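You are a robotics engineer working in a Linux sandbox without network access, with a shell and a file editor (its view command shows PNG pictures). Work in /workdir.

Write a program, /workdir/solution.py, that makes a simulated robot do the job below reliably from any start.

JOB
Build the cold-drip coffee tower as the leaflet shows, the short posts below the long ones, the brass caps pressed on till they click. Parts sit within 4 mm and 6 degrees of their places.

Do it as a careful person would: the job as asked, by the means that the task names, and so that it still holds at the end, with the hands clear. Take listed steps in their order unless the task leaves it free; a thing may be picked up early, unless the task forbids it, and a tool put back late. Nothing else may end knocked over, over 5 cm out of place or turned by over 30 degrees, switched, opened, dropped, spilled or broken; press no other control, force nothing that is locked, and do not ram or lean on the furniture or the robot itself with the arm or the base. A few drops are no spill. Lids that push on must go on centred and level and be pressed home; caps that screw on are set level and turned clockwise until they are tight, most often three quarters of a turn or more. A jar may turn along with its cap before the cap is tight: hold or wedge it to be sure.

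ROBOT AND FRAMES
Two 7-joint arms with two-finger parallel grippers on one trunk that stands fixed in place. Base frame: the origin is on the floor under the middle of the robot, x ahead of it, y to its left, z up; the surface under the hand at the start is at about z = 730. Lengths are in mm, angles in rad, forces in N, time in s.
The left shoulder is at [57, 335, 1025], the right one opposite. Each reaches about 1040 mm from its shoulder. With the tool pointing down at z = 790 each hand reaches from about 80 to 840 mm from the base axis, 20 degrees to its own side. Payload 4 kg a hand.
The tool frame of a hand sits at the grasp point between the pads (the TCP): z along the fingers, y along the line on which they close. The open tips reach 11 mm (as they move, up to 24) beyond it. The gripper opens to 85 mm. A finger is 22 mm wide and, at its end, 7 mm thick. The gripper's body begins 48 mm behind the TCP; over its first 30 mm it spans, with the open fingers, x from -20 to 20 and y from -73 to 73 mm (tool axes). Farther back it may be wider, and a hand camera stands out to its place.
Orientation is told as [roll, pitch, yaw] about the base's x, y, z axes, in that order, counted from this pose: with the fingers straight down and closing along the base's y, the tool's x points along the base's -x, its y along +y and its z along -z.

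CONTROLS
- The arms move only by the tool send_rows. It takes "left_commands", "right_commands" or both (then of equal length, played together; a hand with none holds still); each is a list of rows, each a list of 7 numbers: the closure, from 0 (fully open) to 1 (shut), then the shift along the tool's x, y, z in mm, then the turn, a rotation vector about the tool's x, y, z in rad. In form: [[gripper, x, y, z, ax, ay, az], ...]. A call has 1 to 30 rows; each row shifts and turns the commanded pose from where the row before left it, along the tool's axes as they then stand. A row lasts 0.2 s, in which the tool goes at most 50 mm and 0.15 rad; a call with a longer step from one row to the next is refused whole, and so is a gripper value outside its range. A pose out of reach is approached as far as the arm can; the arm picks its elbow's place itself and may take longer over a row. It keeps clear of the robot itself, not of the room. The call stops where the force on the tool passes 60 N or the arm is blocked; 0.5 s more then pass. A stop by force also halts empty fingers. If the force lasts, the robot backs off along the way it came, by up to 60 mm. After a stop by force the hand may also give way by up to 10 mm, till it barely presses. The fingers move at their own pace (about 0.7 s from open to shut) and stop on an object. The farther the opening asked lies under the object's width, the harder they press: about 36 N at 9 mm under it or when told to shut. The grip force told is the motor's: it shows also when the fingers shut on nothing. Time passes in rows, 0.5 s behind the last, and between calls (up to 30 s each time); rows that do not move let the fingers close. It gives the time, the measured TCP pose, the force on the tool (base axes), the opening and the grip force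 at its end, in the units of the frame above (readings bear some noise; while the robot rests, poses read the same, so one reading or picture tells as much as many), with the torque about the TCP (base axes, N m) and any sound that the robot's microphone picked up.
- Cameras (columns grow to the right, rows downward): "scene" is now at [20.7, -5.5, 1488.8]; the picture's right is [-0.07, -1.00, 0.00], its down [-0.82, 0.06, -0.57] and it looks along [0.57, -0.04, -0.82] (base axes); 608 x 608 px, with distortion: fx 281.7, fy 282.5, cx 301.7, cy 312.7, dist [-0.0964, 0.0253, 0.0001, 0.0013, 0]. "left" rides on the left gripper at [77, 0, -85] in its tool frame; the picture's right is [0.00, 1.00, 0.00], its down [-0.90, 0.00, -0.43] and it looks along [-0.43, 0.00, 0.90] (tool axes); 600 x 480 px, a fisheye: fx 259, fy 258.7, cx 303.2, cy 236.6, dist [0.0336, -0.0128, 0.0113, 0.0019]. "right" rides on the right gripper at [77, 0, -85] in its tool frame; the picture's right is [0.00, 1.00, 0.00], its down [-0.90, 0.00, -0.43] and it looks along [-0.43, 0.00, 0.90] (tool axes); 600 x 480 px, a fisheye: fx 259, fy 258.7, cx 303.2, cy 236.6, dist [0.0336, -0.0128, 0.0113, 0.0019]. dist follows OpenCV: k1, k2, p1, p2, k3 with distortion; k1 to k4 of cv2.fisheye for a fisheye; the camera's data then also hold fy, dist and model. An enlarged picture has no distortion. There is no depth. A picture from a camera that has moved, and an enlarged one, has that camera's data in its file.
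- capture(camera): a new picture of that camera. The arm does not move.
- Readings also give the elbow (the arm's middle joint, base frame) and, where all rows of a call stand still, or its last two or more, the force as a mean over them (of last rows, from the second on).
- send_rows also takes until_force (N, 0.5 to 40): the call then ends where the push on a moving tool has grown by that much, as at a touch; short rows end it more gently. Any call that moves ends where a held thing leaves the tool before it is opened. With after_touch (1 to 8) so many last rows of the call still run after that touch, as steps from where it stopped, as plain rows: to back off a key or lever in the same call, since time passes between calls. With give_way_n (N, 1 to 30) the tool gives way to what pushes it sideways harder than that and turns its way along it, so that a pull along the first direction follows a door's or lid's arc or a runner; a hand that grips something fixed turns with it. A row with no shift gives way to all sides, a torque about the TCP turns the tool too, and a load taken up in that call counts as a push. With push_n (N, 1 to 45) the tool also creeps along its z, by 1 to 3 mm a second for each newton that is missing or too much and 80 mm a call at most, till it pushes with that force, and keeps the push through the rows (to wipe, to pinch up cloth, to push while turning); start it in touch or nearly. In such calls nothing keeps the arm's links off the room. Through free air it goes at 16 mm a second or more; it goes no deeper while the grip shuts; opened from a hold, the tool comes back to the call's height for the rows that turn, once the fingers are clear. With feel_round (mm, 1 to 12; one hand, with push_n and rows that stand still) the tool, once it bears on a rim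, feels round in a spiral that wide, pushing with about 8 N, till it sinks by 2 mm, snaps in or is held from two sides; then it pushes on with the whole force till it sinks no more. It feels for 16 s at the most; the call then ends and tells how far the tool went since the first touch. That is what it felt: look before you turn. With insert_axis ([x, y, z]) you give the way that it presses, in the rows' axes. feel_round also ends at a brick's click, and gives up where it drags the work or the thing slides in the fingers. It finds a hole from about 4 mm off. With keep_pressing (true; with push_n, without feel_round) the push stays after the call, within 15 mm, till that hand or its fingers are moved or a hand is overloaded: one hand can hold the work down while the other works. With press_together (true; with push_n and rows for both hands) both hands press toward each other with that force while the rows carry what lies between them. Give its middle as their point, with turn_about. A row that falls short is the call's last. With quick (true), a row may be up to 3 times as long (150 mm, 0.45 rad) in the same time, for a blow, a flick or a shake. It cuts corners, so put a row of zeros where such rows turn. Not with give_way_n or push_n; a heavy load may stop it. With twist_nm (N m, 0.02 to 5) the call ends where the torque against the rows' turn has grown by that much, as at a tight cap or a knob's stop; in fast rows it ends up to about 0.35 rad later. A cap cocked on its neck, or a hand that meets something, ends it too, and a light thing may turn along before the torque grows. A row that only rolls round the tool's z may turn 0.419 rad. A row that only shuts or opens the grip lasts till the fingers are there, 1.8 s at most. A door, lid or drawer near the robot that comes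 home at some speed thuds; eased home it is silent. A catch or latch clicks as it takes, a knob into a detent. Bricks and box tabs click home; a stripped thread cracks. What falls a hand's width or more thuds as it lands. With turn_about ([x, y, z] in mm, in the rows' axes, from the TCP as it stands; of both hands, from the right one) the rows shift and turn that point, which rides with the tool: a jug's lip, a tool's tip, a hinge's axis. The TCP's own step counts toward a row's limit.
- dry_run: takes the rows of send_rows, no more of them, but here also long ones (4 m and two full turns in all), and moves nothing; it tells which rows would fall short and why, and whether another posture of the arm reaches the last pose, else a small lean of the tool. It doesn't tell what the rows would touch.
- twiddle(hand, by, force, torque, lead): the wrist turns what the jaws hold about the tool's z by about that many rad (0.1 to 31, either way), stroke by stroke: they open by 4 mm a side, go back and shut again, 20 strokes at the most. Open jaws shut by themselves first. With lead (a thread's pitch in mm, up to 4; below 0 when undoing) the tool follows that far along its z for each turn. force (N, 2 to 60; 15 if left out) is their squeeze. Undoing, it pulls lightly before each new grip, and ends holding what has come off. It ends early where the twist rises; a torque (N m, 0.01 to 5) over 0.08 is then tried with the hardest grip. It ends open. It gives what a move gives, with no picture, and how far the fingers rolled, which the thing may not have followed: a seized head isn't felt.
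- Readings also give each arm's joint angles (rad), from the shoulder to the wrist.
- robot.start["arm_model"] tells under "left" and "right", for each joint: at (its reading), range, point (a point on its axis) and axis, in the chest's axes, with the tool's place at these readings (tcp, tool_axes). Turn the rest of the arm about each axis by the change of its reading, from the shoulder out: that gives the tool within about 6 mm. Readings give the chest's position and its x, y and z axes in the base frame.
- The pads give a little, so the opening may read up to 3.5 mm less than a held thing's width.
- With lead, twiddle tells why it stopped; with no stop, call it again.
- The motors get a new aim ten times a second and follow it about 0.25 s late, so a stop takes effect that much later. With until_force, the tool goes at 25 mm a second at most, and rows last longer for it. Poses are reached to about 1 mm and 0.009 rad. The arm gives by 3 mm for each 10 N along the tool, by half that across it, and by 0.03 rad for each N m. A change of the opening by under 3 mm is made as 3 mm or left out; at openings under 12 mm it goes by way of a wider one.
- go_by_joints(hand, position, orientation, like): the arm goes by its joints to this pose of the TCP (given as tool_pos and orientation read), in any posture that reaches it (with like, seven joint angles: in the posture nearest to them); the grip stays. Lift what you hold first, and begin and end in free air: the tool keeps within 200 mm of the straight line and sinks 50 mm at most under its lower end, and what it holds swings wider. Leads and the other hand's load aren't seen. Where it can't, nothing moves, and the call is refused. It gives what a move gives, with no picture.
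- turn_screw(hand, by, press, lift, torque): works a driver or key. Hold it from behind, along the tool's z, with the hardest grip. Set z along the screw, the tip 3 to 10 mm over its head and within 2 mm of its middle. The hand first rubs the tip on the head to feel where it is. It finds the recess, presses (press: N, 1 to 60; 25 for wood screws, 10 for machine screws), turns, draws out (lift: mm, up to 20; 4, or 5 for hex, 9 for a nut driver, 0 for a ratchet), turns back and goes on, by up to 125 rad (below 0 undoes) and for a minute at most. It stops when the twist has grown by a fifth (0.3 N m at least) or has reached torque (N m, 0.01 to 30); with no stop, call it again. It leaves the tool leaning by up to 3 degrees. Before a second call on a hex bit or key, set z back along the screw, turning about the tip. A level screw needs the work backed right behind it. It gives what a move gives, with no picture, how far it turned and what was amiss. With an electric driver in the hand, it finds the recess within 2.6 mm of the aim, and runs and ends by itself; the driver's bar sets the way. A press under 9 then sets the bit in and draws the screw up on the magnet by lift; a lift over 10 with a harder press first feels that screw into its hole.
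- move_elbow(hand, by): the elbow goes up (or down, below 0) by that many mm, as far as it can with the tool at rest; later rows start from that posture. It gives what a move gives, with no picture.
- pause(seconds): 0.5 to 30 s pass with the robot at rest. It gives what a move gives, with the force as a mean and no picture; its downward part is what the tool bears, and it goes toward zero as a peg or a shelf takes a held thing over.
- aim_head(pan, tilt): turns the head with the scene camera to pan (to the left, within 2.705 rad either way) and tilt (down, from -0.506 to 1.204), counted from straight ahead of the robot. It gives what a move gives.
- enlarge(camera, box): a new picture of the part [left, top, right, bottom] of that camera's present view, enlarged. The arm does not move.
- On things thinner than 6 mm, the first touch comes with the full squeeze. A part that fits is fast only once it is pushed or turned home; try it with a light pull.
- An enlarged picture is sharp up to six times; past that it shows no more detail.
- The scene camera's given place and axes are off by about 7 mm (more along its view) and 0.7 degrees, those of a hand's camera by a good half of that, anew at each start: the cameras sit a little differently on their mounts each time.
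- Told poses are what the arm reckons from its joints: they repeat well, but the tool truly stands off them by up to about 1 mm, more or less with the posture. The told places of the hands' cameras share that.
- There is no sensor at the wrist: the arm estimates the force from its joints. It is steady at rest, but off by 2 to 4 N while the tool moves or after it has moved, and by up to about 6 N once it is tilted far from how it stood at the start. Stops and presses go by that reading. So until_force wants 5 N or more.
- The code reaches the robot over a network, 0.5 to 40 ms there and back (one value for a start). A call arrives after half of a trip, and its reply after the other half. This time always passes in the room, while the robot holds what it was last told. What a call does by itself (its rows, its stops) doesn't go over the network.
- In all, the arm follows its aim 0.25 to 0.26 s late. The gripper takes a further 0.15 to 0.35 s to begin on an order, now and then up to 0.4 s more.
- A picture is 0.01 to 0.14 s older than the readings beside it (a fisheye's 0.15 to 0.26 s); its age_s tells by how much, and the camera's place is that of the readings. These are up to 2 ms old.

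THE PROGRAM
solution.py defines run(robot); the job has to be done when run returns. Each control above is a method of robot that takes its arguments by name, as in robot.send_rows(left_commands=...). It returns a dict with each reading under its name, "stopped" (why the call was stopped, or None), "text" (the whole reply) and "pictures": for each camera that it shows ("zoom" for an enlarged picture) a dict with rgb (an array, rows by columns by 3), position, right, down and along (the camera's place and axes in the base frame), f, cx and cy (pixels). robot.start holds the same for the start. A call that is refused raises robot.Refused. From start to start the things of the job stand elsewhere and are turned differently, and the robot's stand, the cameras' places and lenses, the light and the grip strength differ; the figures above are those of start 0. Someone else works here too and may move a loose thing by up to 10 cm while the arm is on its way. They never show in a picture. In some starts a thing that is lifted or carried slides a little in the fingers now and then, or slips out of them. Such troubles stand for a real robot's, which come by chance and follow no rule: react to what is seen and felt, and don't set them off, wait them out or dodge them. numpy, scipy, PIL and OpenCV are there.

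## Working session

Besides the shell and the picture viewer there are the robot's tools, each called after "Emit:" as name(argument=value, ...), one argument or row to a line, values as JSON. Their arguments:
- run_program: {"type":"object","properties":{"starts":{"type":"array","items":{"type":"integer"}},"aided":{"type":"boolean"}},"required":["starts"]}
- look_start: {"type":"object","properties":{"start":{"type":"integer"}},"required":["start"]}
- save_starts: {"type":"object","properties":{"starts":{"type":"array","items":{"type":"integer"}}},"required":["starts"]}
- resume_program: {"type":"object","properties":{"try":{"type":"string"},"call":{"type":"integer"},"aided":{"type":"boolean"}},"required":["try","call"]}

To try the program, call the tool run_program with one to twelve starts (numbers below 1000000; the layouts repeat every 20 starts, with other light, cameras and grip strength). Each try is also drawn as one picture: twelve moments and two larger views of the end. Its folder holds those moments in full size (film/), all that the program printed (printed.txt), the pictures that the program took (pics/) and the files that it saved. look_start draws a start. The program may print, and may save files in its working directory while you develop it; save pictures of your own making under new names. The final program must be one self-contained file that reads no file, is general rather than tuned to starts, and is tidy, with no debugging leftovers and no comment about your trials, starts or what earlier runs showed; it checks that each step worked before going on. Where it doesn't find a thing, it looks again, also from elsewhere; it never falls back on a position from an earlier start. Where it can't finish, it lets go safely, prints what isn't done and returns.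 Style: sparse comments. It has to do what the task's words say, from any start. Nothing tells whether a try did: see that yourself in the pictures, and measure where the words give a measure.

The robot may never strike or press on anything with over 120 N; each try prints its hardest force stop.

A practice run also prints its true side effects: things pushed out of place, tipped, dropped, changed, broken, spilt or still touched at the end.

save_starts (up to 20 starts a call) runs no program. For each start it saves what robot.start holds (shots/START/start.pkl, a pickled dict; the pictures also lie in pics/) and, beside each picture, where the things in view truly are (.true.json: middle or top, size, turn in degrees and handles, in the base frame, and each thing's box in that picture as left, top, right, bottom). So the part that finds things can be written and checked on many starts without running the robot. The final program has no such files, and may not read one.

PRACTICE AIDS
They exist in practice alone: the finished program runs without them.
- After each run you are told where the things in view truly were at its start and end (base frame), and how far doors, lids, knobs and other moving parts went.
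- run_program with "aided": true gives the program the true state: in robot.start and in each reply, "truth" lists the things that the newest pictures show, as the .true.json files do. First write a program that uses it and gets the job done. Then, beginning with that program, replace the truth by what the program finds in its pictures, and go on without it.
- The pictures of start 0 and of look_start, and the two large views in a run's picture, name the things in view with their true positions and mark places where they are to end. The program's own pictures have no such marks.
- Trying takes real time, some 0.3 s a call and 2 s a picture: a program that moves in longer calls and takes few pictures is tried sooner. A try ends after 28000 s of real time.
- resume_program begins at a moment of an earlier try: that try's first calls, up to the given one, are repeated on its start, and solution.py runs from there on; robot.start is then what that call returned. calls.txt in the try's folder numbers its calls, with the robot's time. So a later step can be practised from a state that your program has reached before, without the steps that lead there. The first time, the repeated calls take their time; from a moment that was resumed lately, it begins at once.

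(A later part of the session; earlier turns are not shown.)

```bash
cd /workdir; cat pm.py; ls runs/042_start146/film; grep -n "left the tool\|thud" runs/042_start146/calls.txt | cut -c1-220 | head; head -3 runs/042_start146/calls.txt | cut -c1-250
```

```text
"""pm.py RUN cols size call call ... : montage of a run's own pictures (by call number) with camera places"""
import sys,glob,json,os
from PIL import Image,ImageDraw
def files(run):
    fs=sorted([f for f in glob.glob('runs/%s/pics/*.png'%run) if not os.path.basename(f).startswith('000')],key=lambda f:int(os.path.basename(f).split('_')[0]))
    calls=[int(l.split()[0]) for l in open('runs/%s/calls.txt'%run) if l.split()[-1] in('enlarge','capture')]
    return dict(zip(calls,fs))
if __name__=='__main__':
    run,cols,size=sys.argv[1],int(sys.argv[2]),int(sys.argv[3]);ims=[];F=files(run)
    ns=[k for a in sys.argv[4:] for k in ([n for n in F if int(a.split('-')[0])<=n<=int(a.split('-')[1])] if '-' in a else [int(a)])]
    for n in ns:
        f=F[n];d=json.load(open(f[:-3]+'json'))
        im=Image.open(f).convert('RGB');im=im.resize((size,size*im.size[1]//im.size[0]));ImageDraw.Draw(im).text((4,4),'%s %s'%(n,[round(v) for v in d['position']]),fill=(255,255,0),font_size=16);ims.append(im)
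    m=Image.new('RGB',(cols*size,size*((len(ims)+cols-1)//cols)))
    for k,i in enumerate(ims): m.paste(i,(k%cols*size,k//cols*size))
    m.save('my/a.png')
00_0s.png
01_99s.png
02_217s.png
03_430s.png
04_785s.png
05_969s.png
06_1159s.png
07_1404s.png
08_1812s.png
09_1982s.png
10_2127s.png
11_2363s.png
1 5.0 s go_by_joints
2 9.4 s go_by_joints
3 10.5 s aim_head
```

View /workdir/runs/042_start146/film.png

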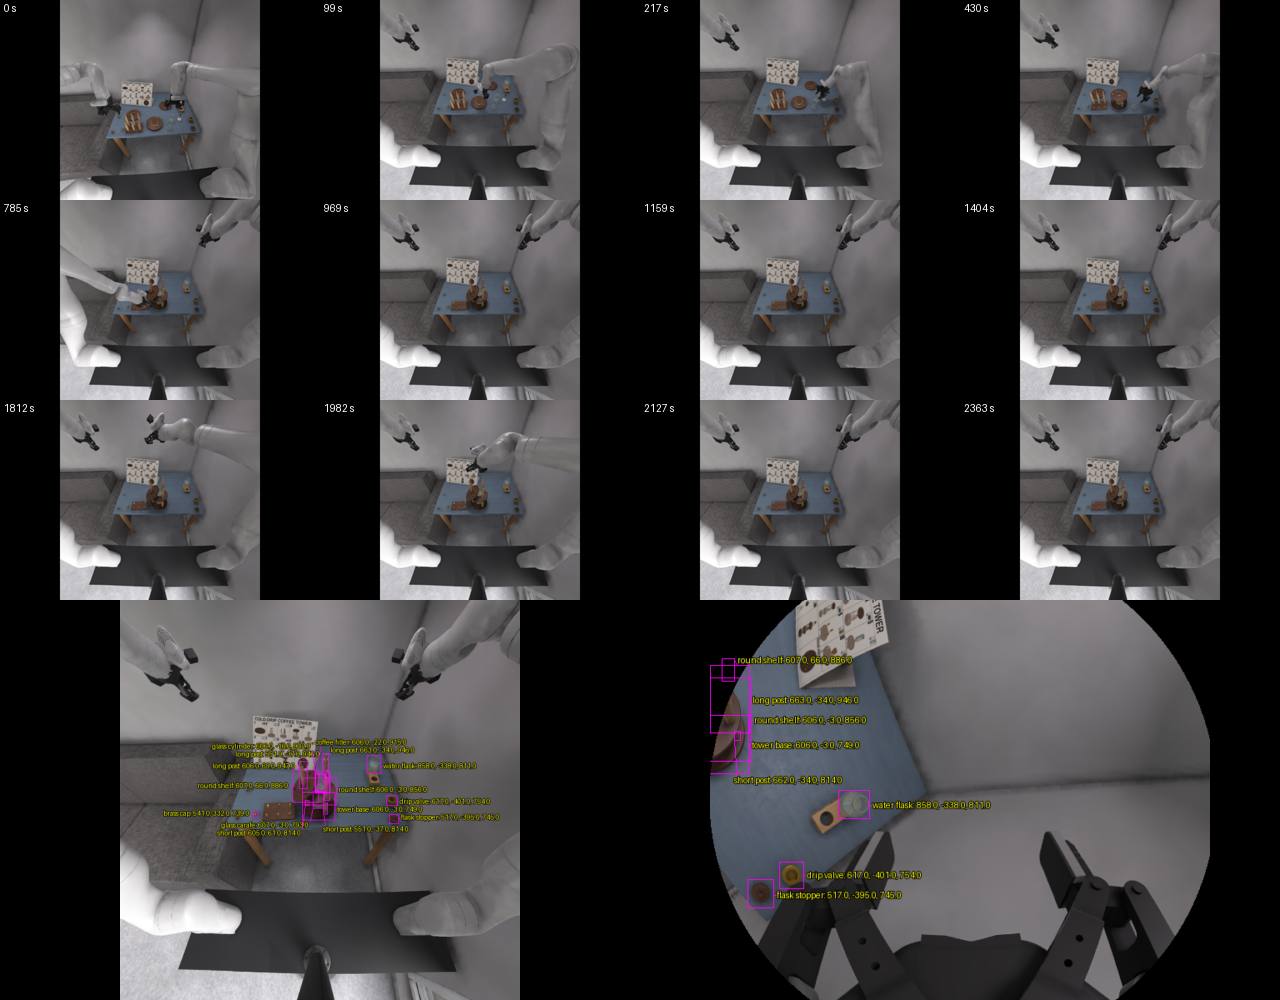

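```bash
cd /workdir; ls; cmp solution.py old/src13/solution.py && echo same; wc -l src/*.py; cat runs/042_start146/printed.txt; cat runs/042_start146/calls.txt | wc -l; ls runs | tail -15
```

```text
__pycache__
build.sh
cal0.py
cal1.py
core.py
dev
e1.py
e2.py
e3.py
e4.py
ed.py
ev.sh
fits.pkl
geo.py
keep
kin.py
lg.sh
log.txt
mont.py
my
o1.txt
o2.txt
old
pics
pm.py
prof.py
prof2.py
runs
sc.py
shots
show.py
show2.py
side.py
solution.py
src
st.py
start0
t1.py
t10.py
t11.py
t12.py
t12b.py
t13.py
t14.py
t15.py
t16.py
t17.py
t18.py
t19.py
t2.py
t20.py
t21.py
t22.py
t23.py
t24.py
t25.py
t26.py
t27.py
t28.py
t29.py
t3.py
t30.py
t31.py
t32.py
t33.py
t34.py
t35.py
t36.py
t37.py
t4.py
t40.py
t41.py
t42.py
t43.py
t44.py
t45.py
t46.py
t47.py
t48.py
t49.py
t5.py
t50.py
t6.py
t7.py
t8.py
t9.py
viz.py
same
   120 src/1_geometry.py
   243 src/2_arm.py
    85 src/3_seeing.py
   492 src/4_shapes.py
   330 src/5_finding.py
   240 src/6_robot.py
   253 src/7_planning.py
   182 src/8_surveying.py
   341 src/9_building.py
  2286 total
Trouble: the glass carafe slipped out of the fingers.
Trouble: the round shelf slipped out of the fingers.
Trouble: the round shelf is nowhere to be seen.
Trouble: the round shelf is not where it was.
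Trouble: the round shelf is not where it was.
Trouble: the round shelf is not where it was.
Trouble: the round shelf is nowhere to be seen.
Trouble: the round shelf is nowhere to be seen.
Trouble: the round shelf is nowhere to be seen.
Trouble: the round shelf is nowhere to be seen.
Trouble: the round shelf is nowhere to be seen.
Stopped: 10 attempts at a step failed. Not in place: round shelf, brass cap, brass cap, brass cap, drip valve, water flask, flask stopper
958
041_start130
041_start134
041_start75
042_start135
042_start136
042_start137
042_start138
042_start139
042_start140
042_start141
042_start142
042_start143
042_start144
042_start145
042_start146
```

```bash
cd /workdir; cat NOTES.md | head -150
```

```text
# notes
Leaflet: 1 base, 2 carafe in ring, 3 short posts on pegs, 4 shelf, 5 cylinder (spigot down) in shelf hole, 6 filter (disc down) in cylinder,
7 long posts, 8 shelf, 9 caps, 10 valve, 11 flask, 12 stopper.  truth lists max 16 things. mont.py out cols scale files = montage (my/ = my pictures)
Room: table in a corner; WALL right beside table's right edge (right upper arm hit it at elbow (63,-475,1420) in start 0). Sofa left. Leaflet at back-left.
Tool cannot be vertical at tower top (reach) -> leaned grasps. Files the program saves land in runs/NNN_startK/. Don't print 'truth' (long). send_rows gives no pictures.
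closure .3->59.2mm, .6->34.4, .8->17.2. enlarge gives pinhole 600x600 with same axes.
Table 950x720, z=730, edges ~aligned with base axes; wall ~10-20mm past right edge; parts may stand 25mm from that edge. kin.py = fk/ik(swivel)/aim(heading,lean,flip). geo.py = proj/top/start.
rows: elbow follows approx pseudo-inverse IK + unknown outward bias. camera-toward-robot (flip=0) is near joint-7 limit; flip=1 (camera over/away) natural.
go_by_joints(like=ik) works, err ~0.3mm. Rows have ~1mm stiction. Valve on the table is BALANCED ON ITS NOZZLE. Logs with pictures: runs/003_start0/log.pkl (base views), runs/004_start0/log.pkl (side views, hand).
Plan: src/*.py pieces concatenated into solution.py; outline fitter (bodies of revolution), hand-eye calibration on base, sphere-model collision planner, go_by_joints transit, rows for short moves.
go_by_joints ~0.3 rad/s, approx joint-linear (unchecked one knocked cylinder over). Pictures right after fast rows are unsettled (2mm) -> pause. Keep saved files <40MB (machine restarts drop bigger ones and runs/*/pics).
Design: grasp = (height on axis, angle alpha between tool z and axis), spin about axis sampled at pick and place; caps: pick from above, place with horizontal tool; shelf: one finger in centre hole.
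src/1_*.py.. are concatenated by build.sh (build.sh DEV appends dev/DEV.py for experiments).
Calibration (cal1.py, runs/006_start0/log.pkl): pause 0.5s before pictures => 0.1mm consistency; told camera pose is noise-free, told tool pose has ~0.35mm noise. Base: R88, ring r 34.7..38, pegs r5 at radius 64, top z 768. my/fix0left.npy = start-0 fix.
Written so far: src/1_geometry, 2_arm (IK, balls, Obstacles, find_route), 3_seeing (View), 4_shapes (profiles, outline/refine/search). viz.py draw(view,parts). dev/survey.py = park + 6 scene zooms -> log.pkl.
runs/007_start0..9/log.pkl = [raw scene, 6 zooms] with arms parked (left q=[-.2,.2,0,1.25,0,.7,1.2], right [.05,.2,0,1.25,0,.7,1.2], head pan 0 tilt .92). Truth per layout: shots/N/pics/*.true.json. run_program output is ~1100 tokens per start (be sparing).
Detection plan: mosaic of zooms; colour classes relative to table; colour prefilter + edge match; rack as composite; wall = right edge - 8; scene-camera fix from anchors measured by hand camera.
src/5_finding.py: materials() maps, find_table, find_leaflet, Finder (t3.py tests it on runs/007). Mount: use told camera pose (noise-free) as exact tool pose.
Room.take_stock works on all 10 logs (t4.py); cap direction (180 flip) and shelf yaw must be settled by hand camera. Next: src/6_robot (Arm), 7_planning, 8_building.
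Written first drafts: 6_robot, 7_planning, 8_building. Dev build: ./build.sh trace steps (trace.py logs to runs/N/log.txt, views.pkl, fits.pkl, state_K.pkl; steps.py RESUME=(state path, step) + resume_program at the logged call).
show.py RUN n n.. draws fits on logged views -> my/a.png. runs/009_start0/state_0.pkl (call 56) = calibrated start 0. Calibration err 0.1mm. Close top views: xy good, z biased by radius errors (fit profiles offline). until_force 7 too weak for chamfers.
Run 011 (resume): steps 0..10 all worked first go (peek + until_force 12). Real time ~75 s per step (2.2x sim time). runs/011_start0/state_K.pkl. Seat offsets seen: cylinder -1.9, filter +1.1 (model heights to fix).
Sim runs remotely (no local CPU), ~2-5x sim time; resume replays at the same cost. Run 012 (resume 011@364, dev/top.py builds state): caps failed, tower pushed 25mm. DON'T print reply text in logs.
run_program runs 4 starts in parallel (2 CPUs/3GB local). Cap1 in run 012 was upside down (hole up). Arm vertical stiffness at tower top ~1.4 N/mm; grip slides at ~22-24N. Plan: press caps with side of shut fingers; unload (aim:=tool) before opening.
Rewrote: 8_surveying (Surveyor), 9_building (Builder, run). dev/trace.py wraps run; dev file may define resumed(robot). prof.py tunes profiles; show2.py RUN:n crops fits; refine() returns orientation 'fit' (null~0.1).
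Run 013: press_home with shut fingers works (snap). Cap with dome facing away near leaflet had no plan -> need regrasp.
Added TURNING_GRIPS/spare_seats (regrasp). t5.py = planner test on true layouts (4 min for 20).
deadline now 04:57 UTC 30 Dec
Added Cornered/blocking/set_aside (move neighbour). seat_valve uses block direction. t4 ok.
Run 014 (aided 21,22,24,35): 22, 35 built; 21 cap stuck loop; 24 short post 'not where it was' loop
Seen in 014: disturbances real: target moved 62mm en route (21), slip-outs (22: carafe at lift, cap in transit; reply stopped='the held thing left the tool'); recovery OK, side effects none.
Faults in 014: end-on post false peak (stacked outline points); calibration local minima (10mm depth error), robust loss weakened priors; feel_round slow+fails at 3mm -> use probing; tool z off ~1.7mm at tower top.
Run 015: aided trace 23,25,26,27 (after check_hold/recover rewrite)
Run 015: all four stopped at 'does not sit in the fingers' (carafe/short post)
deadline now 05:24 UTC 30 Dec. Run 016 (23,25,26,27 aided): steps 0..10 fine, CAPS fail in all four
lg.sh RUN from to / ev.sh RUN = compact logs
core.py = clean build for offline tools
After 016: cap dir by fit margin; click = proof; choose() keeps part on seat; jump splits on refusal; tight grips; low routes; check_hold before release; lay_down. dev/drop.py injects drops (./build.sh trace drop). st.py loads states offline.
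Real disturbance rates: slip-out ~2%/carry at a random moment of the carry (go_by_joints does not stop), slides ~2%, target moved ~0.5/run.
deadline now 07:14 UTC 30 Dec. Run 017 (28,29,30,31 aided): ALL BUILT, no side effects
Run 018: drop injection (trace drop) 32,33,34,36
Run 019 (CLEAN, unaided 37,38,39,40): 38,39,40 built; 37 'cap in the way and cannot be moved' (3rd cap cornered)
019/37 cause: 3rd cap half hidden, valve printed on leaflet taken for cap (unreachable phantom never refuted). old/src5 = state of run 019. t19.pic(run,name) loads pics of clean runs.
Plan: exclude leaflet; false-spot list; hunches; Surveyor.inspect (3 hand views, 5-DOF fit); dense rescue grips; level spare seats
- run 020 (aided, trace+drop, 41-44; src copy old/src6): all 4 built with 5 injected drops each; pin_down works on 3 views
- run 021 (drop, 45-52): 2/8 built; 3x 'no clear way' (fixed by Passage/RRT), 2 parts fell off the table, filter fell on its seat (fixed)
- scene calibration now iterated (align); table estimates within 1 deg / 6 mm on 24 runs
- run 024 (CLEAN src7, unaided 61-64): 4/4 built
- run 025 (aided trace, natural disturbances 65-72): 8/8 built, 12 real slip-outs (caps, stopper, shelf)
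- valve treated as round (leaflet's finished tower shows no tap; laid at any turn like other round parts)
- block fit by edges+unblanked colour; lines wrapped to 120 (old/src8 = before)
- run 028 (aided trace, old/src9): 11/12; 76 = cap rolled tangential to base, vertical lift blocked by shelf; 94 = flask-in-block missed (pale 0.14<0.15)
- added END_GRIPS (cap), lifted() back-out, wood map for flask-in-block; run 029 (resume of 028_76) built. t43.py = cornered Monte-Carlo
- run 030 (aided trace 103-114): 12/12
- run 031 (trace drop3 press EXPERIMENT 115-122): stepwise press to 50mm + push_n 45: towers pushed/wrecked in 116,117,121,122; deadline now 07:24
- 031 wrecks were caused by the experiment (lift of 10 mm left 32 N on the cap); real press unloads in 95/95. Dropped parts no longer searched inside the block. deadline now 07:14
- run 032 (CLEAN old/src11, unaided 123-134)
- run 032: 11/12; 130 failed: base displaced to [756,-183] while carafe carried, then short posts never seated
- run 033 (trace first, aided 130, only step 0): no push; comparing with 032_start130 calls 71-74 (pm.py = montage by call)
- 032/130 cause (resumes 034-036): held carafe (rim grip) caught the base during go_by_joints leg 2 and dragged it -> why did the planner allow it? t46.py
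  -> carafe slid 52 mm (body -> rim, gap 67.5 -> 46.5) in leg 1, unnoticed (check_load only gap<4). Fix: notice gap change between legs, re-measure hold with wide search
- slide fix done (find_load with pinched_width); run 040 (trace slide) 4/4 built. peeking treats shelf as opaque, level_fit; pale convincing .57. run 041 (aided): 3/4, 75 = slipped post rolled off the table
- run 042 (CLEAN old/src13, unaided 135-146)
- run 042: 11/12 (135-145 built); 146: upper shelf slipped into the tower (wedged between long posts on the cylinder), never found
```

```bash
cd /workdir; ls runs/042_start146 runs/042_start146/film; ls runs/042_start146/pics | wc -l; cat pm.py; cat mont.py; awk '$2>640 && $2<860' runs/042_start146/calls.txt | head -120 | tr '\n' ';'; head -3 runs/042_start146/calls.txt
```

```text
runs/042_start146:
calls.txt
film
film.png
pics
printed.txt
solution.py

runs/042_start146/film:
00_0s.png
01_99s.png
02_217s.png
03_430s.png
04_785s.png
05_969s.png
06_1159s.png
07_1404s.png
08_1812s.png
09_1982s.png
10_2127s.png
11_2363s.png
750
"""pm.py RUN cols size call call ... : montage of a run's own pictures (by call number) with camera places"""
import sys,glob,json,os
from PIL import Image,ImageDraw
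def files(run):
    fs=sorted([f for f in glob.glob('runs/%s/pics/*.png'%run) if not os.path.basename(f).startswith('000')],key=lambda f:int(os.path.basename(f).split('_')[0]))
    calls=[int(l.split()[0]) for l in open('runs/%s/calls.txt'%run) if l.split()[-1] in('enlarge','capture')]
    return dict(zip(calls,fs))
if __name__=='__main__':
    run,cols,size=sys.argv[1],int(sys.argv[2]),int(sys.argv[3]);ims=[];F=files(run)
    ns=[k for a in sys.argv[4:] for k in ([n for n in F if int(a.split('-')[0])<=n<=int(a.split('-')[1])] if '-' in a else [int(a)])]
    for n in ns:
        f=F[n];d=json.load(open(f[:-3]+'json'))
        im=Image.open(f).convert('RGB');im=im.resize((size,size*im.size[1]//im.size[0]));ImageDraw.Draw(im).text((4,4),'%s %s'%(n,[round(v) for v in d['position']]),fill=(255,255,0),font_size=16);ims.append(im)
    m=Image.new('RGB',(cols*size,size*((len(ims)+cols-1)//cols)))
    for k,i in enumerate(ims): m.paste(i,(k%cols*size,k//cols*size))
    m.save('my/a.png')
import sys
from PIL import Image
def mont(out, files, cols, scale=1.0):
    ims=[Image.open(f).convert('RGB') if isinstance(f,str) else f for f in files]
    ims=[i.resize((int(i.width*scale),int(i.height*scale)),Image.LANCZOS) for i in ims]
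    w=max(i.width for i in ims);h=max(i.height for i in ims)
    rows=(len(ims)+cols-1)//cols
    M=Image.new('RGB',(w*cols,h*rows))
    for k,i in enumerate(ims): M.paste(i,((k%cols)*w,(k//cols)*h))
    M.save(out)
if __name__=='__main__':
    mont(sys.argv[1],sys.argv[4:],int(sys.argv[2]),float(sys.argv[3]))
337 642.1 s send_rows;338 642.7 s enlarge;339 652.6 s go_by_joints;340 653.9 s go_by_joints;341 655.4 s pause;342 657.4 s pause;343 660.5 s go_by_joints;344 661.5 s aim_head;345 662.0 s capture;346 662.1 s enlarge;347 662.1 s enlarge;348 662.1 s enlarge;349 662.2 s enlarge;350 662.2 s enlarge;351 662.2 s enlarge;352 665.1 s aim_head;353 665.6 s capture;354 665.7 s enlarge;355 665.7 s enlarge;356 665.7 s enlarge;357 665.8 s enlarge;358 665.8 s enlarge;359 665.8 s enlarge;360 672.0 s go_by_joints;361 676.2 s go_by_joints;362 676.7 s capture;363 685.0 s go_by_joints;364 687.7 s go_by_joints;365 688.2 s capture;366 693.2 s go_by_joints;367 694.9 s go_by_joints;368 695.4 s capture;369 704.5 s go_by_joints;370 708.6 s go_by_joints;371 709.1 s capture;372 714.0 s go_by_joints;373 718.5 s go_by_joints;374 722.8 s go_by_joints;375 723.3 s capture;376 729.2 s go_by_joints;377 733.6 s go_by_joints;378 740.9 s go_by_joints;379 743.4 s go_by_joints;380 743.9 s capture;381 749.0 s go_by_joints;382 751.0 s go_by_joints;383 751.5 s capture;384 756.0 s go_by_joints;385 758.7 s go_by_joints;386 761.3 s go_by_joints;387 761.8 s capture;388 765.4 s go_by_joints;389 765.9 s capture;390 769.0 s go_by_joints;391 769.5 s capture;392 775.3 s go_by_joints;393 776.8 s send_rows;394 777.3 s enlarge;395 782.1 s go_by_joints;396 785.2 s go_by_joints;397 788.5 s go_by_joints;398 789.2 s send_rows;399 789.8 s enlarge;400 799.4 s go_by_joints;401 803.3 s go_by_joints;402 807.1 s go_by_joints;403 808.8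 s send_rows;404 809.3 s enlarge;405 825.3 s go_by_joints;406 829.1 s go_by_joints;407 833.2 s go_by_joints;408 834.0 s send_rows;409 834.5 s enlarge;410 838.7 s go_by_joints;411 846.9 s go_by_joints;412 850.7 s go_by_joints;413 851.4 s send_rows;414 851.9 s enlarge;415 859.0 s go_by_joints;1 5.0 s go_by_joints
2 9.4 s go_by_joints
3 10.5 s aim_head
```

```bash
cd /workdir; cat src/9_building.py
```

```text
# ---------------------------------------------------------------- building

@dataclass
class Step:
    shape: Shape
    height: float           # of the part's foot over the table
    depth: float            # how far it goes into or over what takes it
    takers: list            # the steps whose parts take it; BASE for the base
    post: int = None        # which of the three post places it has


STEPS = [Step(CARAFE, 20, 4, [BASE]), *[Step(SHORT_POST, 20, 18, [BASE], k) for k in range(3)],
         Step(SHELF, 120, 28, [1, 2, 3]), Step(CYLINDER, 120, 12, [4]), Step(FILTER, 137, 73, [5]),
         *[Step(LONG_POST, 132, 16, [1 + k], k) for k in range(3)],
         Step(SHELF, 272, 28, [7, 8, 9]), *[Step(CAP, 284, 16, [7 + k], k) for k in range(3)],
         Step(VALVE, 252, 32, [10]), Step(FLASK, 288, 12, [14]), Step(STOPPER, 390, 8, [15])]
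ATTEMPTS = 10
# Where a part that sticks is tried next: ahead of the hand and to its left.
PROBES = [(0, 0), (2, 0), (-2, 0), (0, 2), (0, -2), (4, 0), (-4, 0), (2.5, 2.5), (2.5, -2.5), (-2.5, 2.5), (-2.5, -2.5)]


class Builder:
    def __init__(self, robot):
        self.link, self.room = Link(robot), Room()
        self.arms = left, right = [Arm(self.link, name, self.room) for name in ('left', 'right')]
        left.other, right.other = right, left
        self.surveyor = Surveyor(self.link, self.room, self.arms)
        self.built, self.post_places, self.origin = {BASE: self.room.base}, None, []
        self.done = 0

    # ---- taking

    def approach(self, part, seat, attempt):
        """Brings a hand before the part, measures the part from there and gives the plan that holds."""
        if part.rough:
            self.surveyor.inspect(part)
        for _ in range(4):
            plan, planned = plan_move(self.arms, part, seat, attempt), part.frame
            arm = plan.arm
            arm.travel(plan.posture)
            arm.open_to(plan.grip.opening)
            self.room.confirm(part, *locate(part, arm.look(surround(part, 25)), 20, self.room.standing(part)))
            if np.linalg.norm(rotation_between(planned, part.frame)) < 0.25 \
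                    and taking(arm, part, plan.grip, plan.on_part[None])[0][0] < plan.taking_cost + 5:
                return plan
        raise Trouble(f'the {part.shape.name} looks different from each side')

    def take(self, part, plan):
        """Grips the part before the hand and lifts it."""
        arm, grip = plan.arm, plan.grip
        try:
            arm.move(backed(part.frame @ plan.on_part, 25))
            self.room.confirm(part, *settle(part, arm.look(surround(part, 8)), 3, self.room.standing(part)))
            if not arm.glide(part.frame @ plan.on_part, 6, until_force=8):
                raise Trouble(f'the hand met something on its way to the {part.shape.name}')
            arm.open_to(0)
            view = arm.look(surround(part, 8))
            if abs(arm.gap - grip.width) > 6:
                raise Trouble(f'the fingers did not close on the {part.shape.name}')
            gripped, _ = settle(part, view, 3, [], (1.5, 1.5, 0, 0.005, 0.005, 0.03), (-0.04, 0, 0.04))
            arm.load, arm.grip, arm.hold = part, grip, inverse(view.tool) @ gripped
            self.origin = [] if part.taken else [table_seat(part.frame)]
            part.held = part.taken = True
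            arm.move(lifted(arm, part, grip, arm.aim), 8)
            self.check_hold(arm, arm.look(surround(part, 12, arm.tool @ arm.hold)))
        except Trouble:
            if not arm.load:
                part.rough = True
                arm.open_to(grip.opening)
                arm.glide(backed(arm.aim, LEAVE_BACK))
            raise

    def fetch(self, part, seat, attempt):
        """Takes a part for its seat, unless it is on it; if need be, first moves a neighbour or turns the part."""
        for _ in range(5):
            try:
                plan = self.approach(part, seat, attempt)
            except Cornered:
                part.rough = True
                self.set_aside(blocking(self.arms, part, seat), attempt)
                continue
            if seat.holds(part, 4):
                return plan.arm
            self.take(part, plan)
            if plan.seat is seat:
                return plan.arm
            self.put_down(plan.arm, [plan.seat])
        raise Trouble(f'the {part.shape.name} cannot be taken so that it goes on its seat')

    def set_aside(self, part, attempt):
        plan = self.approach(part, None, attempt)
        self.take(part, plan)
        self.put_down(plan.arm, [plan.seat])

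    def check_hold(self, arm, view):
        """Measures how the part sits in the fingers; tells whether it has slid."""
        shape, believed, closing = arm.load.shape, view.tool @ arm.hold, view.tool[:3, 1]
        level = pose(arm.pinch(view.tool), turn(2, np.arctan2(-closing[0], closing[1])))
        in_pads, twist = level_grid(14, 1)[:, [0, 2, 1]] @ level[:3, :3].T, 0.02 * shape.flat
        tilts = level @ pose(axes=turn(1, np.arange(-6, 7) * 0.04)) @ inverse(level) @ believed
        slides = [([believed], np.outer(np.arange(15), -UP), (0, 0.5, 2, 0, 0, 0), 0.05),
                  ([believed], in_pads, (2, 0.5, 2, 0.005, 0.01, twist), 0.1),
                  (tilts, in_pads, (2, 0.5, 2, 0.01, 0.04, twist), 0.15)]
        others = self.room.standing()
        fits = [(believed, rate(shape, believed, [view], others))]
        for frames, shifts, sigmas, doubt in slides:
            frame, fit = refine(shape, search(shape, frames, shifts, view, 1, others)[0], [view], sigmas, level, others)
            fits.append((frame, fit - doubt))
        frame = best_fit(fits)[0]
        arm.hold = inverse(view.tool) @ frame
        return np.abs(carry(frame - believed, shape.balls()[:, :3])).max() > 2

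    # ---- setting down

    def aim_at(self, arm, view, goal, seat):
        """The goal, moved and turned by as much as the view shows the takers to stand off their places."""
        held, pairs, missed = Part(arm.load.shape, view.tool @ arm.hold), [], False
        for taker, nominal in seat.takers:
            others = [*self.room.standing(taker), held]
            if len(outline(taker.shape, taker.frame, view, others)[0]) >= 30:
                frame, fit = settle(taker, view, 5, others, (1, 1, 0, 0, 0, 0.01))
                if fit < 0.6 * taker.shape.convincing:
                    missed = True
                else:
                    taker.frame = frame
                    pairs.append((nominal, frame) if len(seat.takers) > 1 else (goal, frame @ inverse(nominal) @ goal))
        if missed and not pairs:
            raise Trouble(f'the seat of the {held.shape.name} is not where it was')
        return level_fit(np.array(pairs)[..., :3, 3]) @ goal if pairs else goal

    def line_up(self, arm, seat):
        """Holds the part just over its seat; gives the pose that it is to reach and how far it is off to the side."""
        part = arm.load
        for _ in range(4):
            cost, q, spins = placing(arm, part, arm.grip, arm.hold, seat)
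            k = (cost + 0.5 * np.abs(q - arm.q).max(1)).argmin()
            if not np.isfinite(cost[k]):
                break
            goal = seat.frame @ spun(spins[k])
            tool, posture = peeking(arm, goal, seat, q[k])
            arm.travel(posture, tool)
            round_seat = [seat.mouth + shift for shift in level_grid(20, 20)]
            view = arm.look(np.vstack([surround(part, 6, arm.tool @ arm.hold), *round_seat]))
            if self.check_hold(arm, view):
                continue
            goal = self.aim_at(arm, view, goal, seat)
            arm.move(raised(goal, seat.depth + HOVER) @ inverse(arm.hold))
            arm.jump(raised(goal, seat.depth + 8) @ inverse(arm.hold), arm.q)
            view = arm.look(surround(part, 10, arm.tool @ arm.hold))
            if not self.check_hold(arm, view):
                return goal, (view.tool @ arm.hold - goal)[:3, 3] * [1, 1, 0]
            arm.move(raised(arm.aim, HOVER))
        raise Trouble(f'the {part.shape.name} does not sit in the fingers as it should')

    def lower(self, arm, seat, goal, miss, probes):
        """Lowers the held part, trying again a little to the side where it sticks; tells whether it is seated."""
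        heading = turn(2, np.arctan2(arm.aim[1, 2], arm.aim[0, 2]))
        beyond, push = (6, 12) if seat.takers else (30, 8)
        for probe in probes:
            tool = shifted(goal, heading @ [*probe, 0] - 0.7 * miss) @ inverse(arm.hold)
            arm.jump(raised(tool, seat.depth + 4), arm.q)
            arm.glide(raised(tool, -beyond), 4, until_force=push)
            arm.relax()
            view = arm.look(surround(arm.load, 10, arm.tool @ arm.hold))
            slid = self.check_hold(arm, view)
            height_left = (view.tool @ arm.hold - goal)[2, 3]
            if height_left < min(4, 0.6 * seat.depth):
                return True
            arm.glide(raised(arm.aim, seat.depth + 10 - height_left), 8)
            if slid:
                return False
        raise Trouble(f'the {arm.load.shape.name} stuck on the way to its seat')

    def set_down(self, arm, seat):
        """Sets the held part on its seat and lets go."""
        part = arm.load
        for first in (0, 0, 1, 2, 3, 4):
            goal, miss = self.line_up(arm, seat)
            if self.lower(arm, seat, goal, miss, np.roll(PROBES, -first, 0)):
                part.frame, part.held, arm.load = goal, False, None
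                return arm.open_to(arm.grip.opening)
        raise Trouble(f'the {part.shape.name} keeps sliding in the fingers')

    def withdraw(self, arm, part):
        """Backs the hand away from a part that it has let go, and checks that the part stays."""
        arm.glide(backed(arm.aim, LEAVE_BACK), 10)
        view, others = arm.look(surround(part, 10)), self.room.standing(part)
        frame, fit = refine(part.shape, part.frame, [view], (1, 1, 0, 0, 0, 0.01 * part.shape.flat), others=others)
        self.room.confirm(part, frame, 2 * fit)

    def press_home(self, arm, cap):
        """Presses on a cap with the side of the shut fingers till it clicks."""
        axes, start = arm.aim[:3, :3], arm.aim
        side = -axes[:, 0] * np.sign(axes[2, 0])
        on_top = pose(cap.frame[:3, 3] + (CAP.height + 0.5) * UP - 11 * side - (tip_reach(0) - 14) * axes[:, 2], axes)
        arm.move(raised(start, CAP.height + 4))
        arm.opening = 0
        arm.move(raised(on_top, 6), 4)
        for force in (30, 40):
            if not self.has_clicked():
                arm.glide(raised(on_top, -force), 2.5, until_force=force)
                arm.relax()
        arm.glide(raised(on_top, 10))
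        arm.glide(backed(arm.aim, LEAVE_BACK), 10)
        if not self.has_clicked():
            raise Trouble('the cap did not click')

    def has_clicked(self):
        sounds = [sound for sound in self.link.heard if sound in ('snap', 'click', 'pop')]
        return bool(sounds) and sounds[-1] != 'pop'

    def put_down(self, arm, seats):
        """Sets the load on the first of these seats that the hand can reach, or else on a spare one."""
        part = arm.load
        for seat in seats + sorted(spare_seats(self.room, part), key=lambda seat: seat.cost):
            if placing(arm, part, arm.grip, arm.hold, seat)[0].min() < np.inf:
                self.set_down(arm, seat)
                part.rough = is_lying(seat.frame)
                return arm.glide(backed(arm.aim, LEAVE_BACK), 10)
        raise Trouble(f'there is no seat for the {part.shape.name}')

    def lay_down(self, arm):
        """Lowers a load onto a free spot, however it sits in the fingers, and lets go there."""
        part, balls = arm.load, moved_balls(arm.hold, arm.load.shape.balls())
        axes = [leaning(*angles) for angles in product(SPINS[::2], (0, 0.4, 0.8, 1.1), (np.pi, 0))]
        spots = [seat.frame[:3, 3] * [1, 1, 0] for seat in spare_seats(self.room, part)]
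        tools = np.array([pose(spot, axes) for spot in spots]).reshape(-1, 4, 4)
        tools = raised(tools, TABLE_Z + 30 - (carry(tools, balls[:, :3])[..., 2] - balls[:, 3]).min(-1))
        cost, q = path_costs(arm, np.stack([tools, raised(tools, -30)], 1), hand_balls(FULL_GAP), arm.obstacles())
        cost += carry(tools @ arm.hold, UP[None] * part.shape.height / 2)[:, 0, 2]
        if not np.isfinite(cost).any():
            raise Trouble(f'there is no room to put the {part.shape.name} down')
        arm.travel(q[cost.argmin()])
        arm.glide(raised(arm.aim, -50), 4, until_force=8)
        arm.relax()
        part.frame, part.held, part.lost, arm.load = arm.tool @ arm.hold, False, True, None
        arm.open_to(arm.gap + 14)
        arm.glide(backed(arm.aim, LEAVE_BACK), 10)

    def put_back(self):
        """Sets what a hand holds where it came from, or else on a free spot of the table."""
        for arm, seats in product(self.arms, (self.origin, [])):
            with suppress(Trouble):
                if arm.load:
                    self.put_down(arm, seats)
        for arm in self.arms:
            if arm.load:
                self.lay_down(arm)

    # ---- the steps

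    def nominal(self, number):
        """Where a step's part belongs, given the base as it now stands."""
        if number is BASE:
            return self.room.base.frame
        step = STEPS[number]
        return self.room.base.frame @ pose(UP * step.height + (0 if step.post is None else self.post_places[step.post]))

    def seat_for(self, number):
        step, frame = STEPS[number], self.nominal(number)
        on_pins = step.shape is SHELF or step.post is not None
        rim = circle(5 if on_pins else step.shape.hull[0][0], step.depth, 8)[0]
        mouth = np.vstack([rim + place for place in POST_PLACES]) if step.shape is SHELF else rim
        return Seat(frame, step.depth, [(self.built[k], self.nominal(k)) for k in step.takers], carry(frame, mouth))

    def choose(self, shape, seat, attempt):
        """A loose part of this shape: one on the seat, else one that was dropped, else the farthest."""
        loose = [p for p in self.room.parts if p.shape is shape and not p.built]
        for part in [p for p in loose if p.lost and (p.taken or all(other.lost for other in loose))][:1]:
            self.surveyor.hunt(part)
        found = sorted([p for p in loose if not p.lost], key=lambda p: (not p.taken, -p.frame[0, 3]))
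        if not found:
            raise Trouble(f'the {shape.name} is nowhere to be seen')
        return next((p for p in found if seat.holds(p, 15)), found[attempt // 3 % len(found)])

    def do_step(self, number, attempt):
        if attempt:
            self.recover()
        seat = self.seat_for(number)
        part = self.choose(STEPS[number].shape, seat, attempt)
        arm = self.fetch(part, seat, attempt)
        try:
            if arm.load:
                self.link.heard = []
                self.set_down(arm, seat)
            (self.press_home if part.shape is CAP else self.withdraw)(arm, part)
        except Trouble:
            if part.lost and apart(part.frame, seat.frame) < 15:
                self.room.put(part, seat.frame, rough=True)
            raise
        part.built, self.built[number] = True, part

    def recover(self):
        """Lets things come to rest, frees the hands and looks at the table and the tower again."""
        self.link.call('pause', seconds=1.5)
        base, was_holding = self.room.base.frame, any(arm.load for arm in self.arms)
        self.put_back()
        self.surveyor.find_base()
        if was_holding or self.room.base.frame is not base:
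            self.surveyor.measure_base()

    def get_ready(self, attempt):
        for arm in self.arms if self.room.table is None else ():
            arm.jump(forward(arm.side, arm.rest)[0], arm.rest)
        self.surveyor.get_ready()
        self.post_places = POST_PLACES[np.argsort(-carry(self.room.base.frame, POST_PLACES)[:, 0])]
        if any(part.lost for part in self.room.parts):
            with suppress(Trouble):
                self.surveyor.survey(self.room.parts)

    def build(self):
        persist(self.get_ready)
        while self.done < len(STEPS):
            persist(partial(self.do_step, self.done))
            self.done += 1

    def stand_clear(self):
        """Puts back what a hand still holds and takes the hands away."""
        for action in (self.put_back, *[arm.park for arm in self.arms]):
            with suppress(Trouble):
                action()


def persist(action):
    """Tries an action till it works, telling it how many attempts have failed."""
    for attempt in range(ATTEMPTS):
        try:
            return action(attempt)
        except Trouble as trouble:
            print(f'Trouble: {trouble}.')
    raise Trouble(f'{ATTEMPTS} attempts at a step failed')


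def run(robot):
    builder = Builder(robot)
    try:
        builder.build()
        print('The tower is built.')
    except Trouble as trouble:
        print(f'Stopped: {trouble}. Not in place:', ', '.join(step.shape.name for step in STEPS[builder.done:]))
    builder.stand_clear()
```

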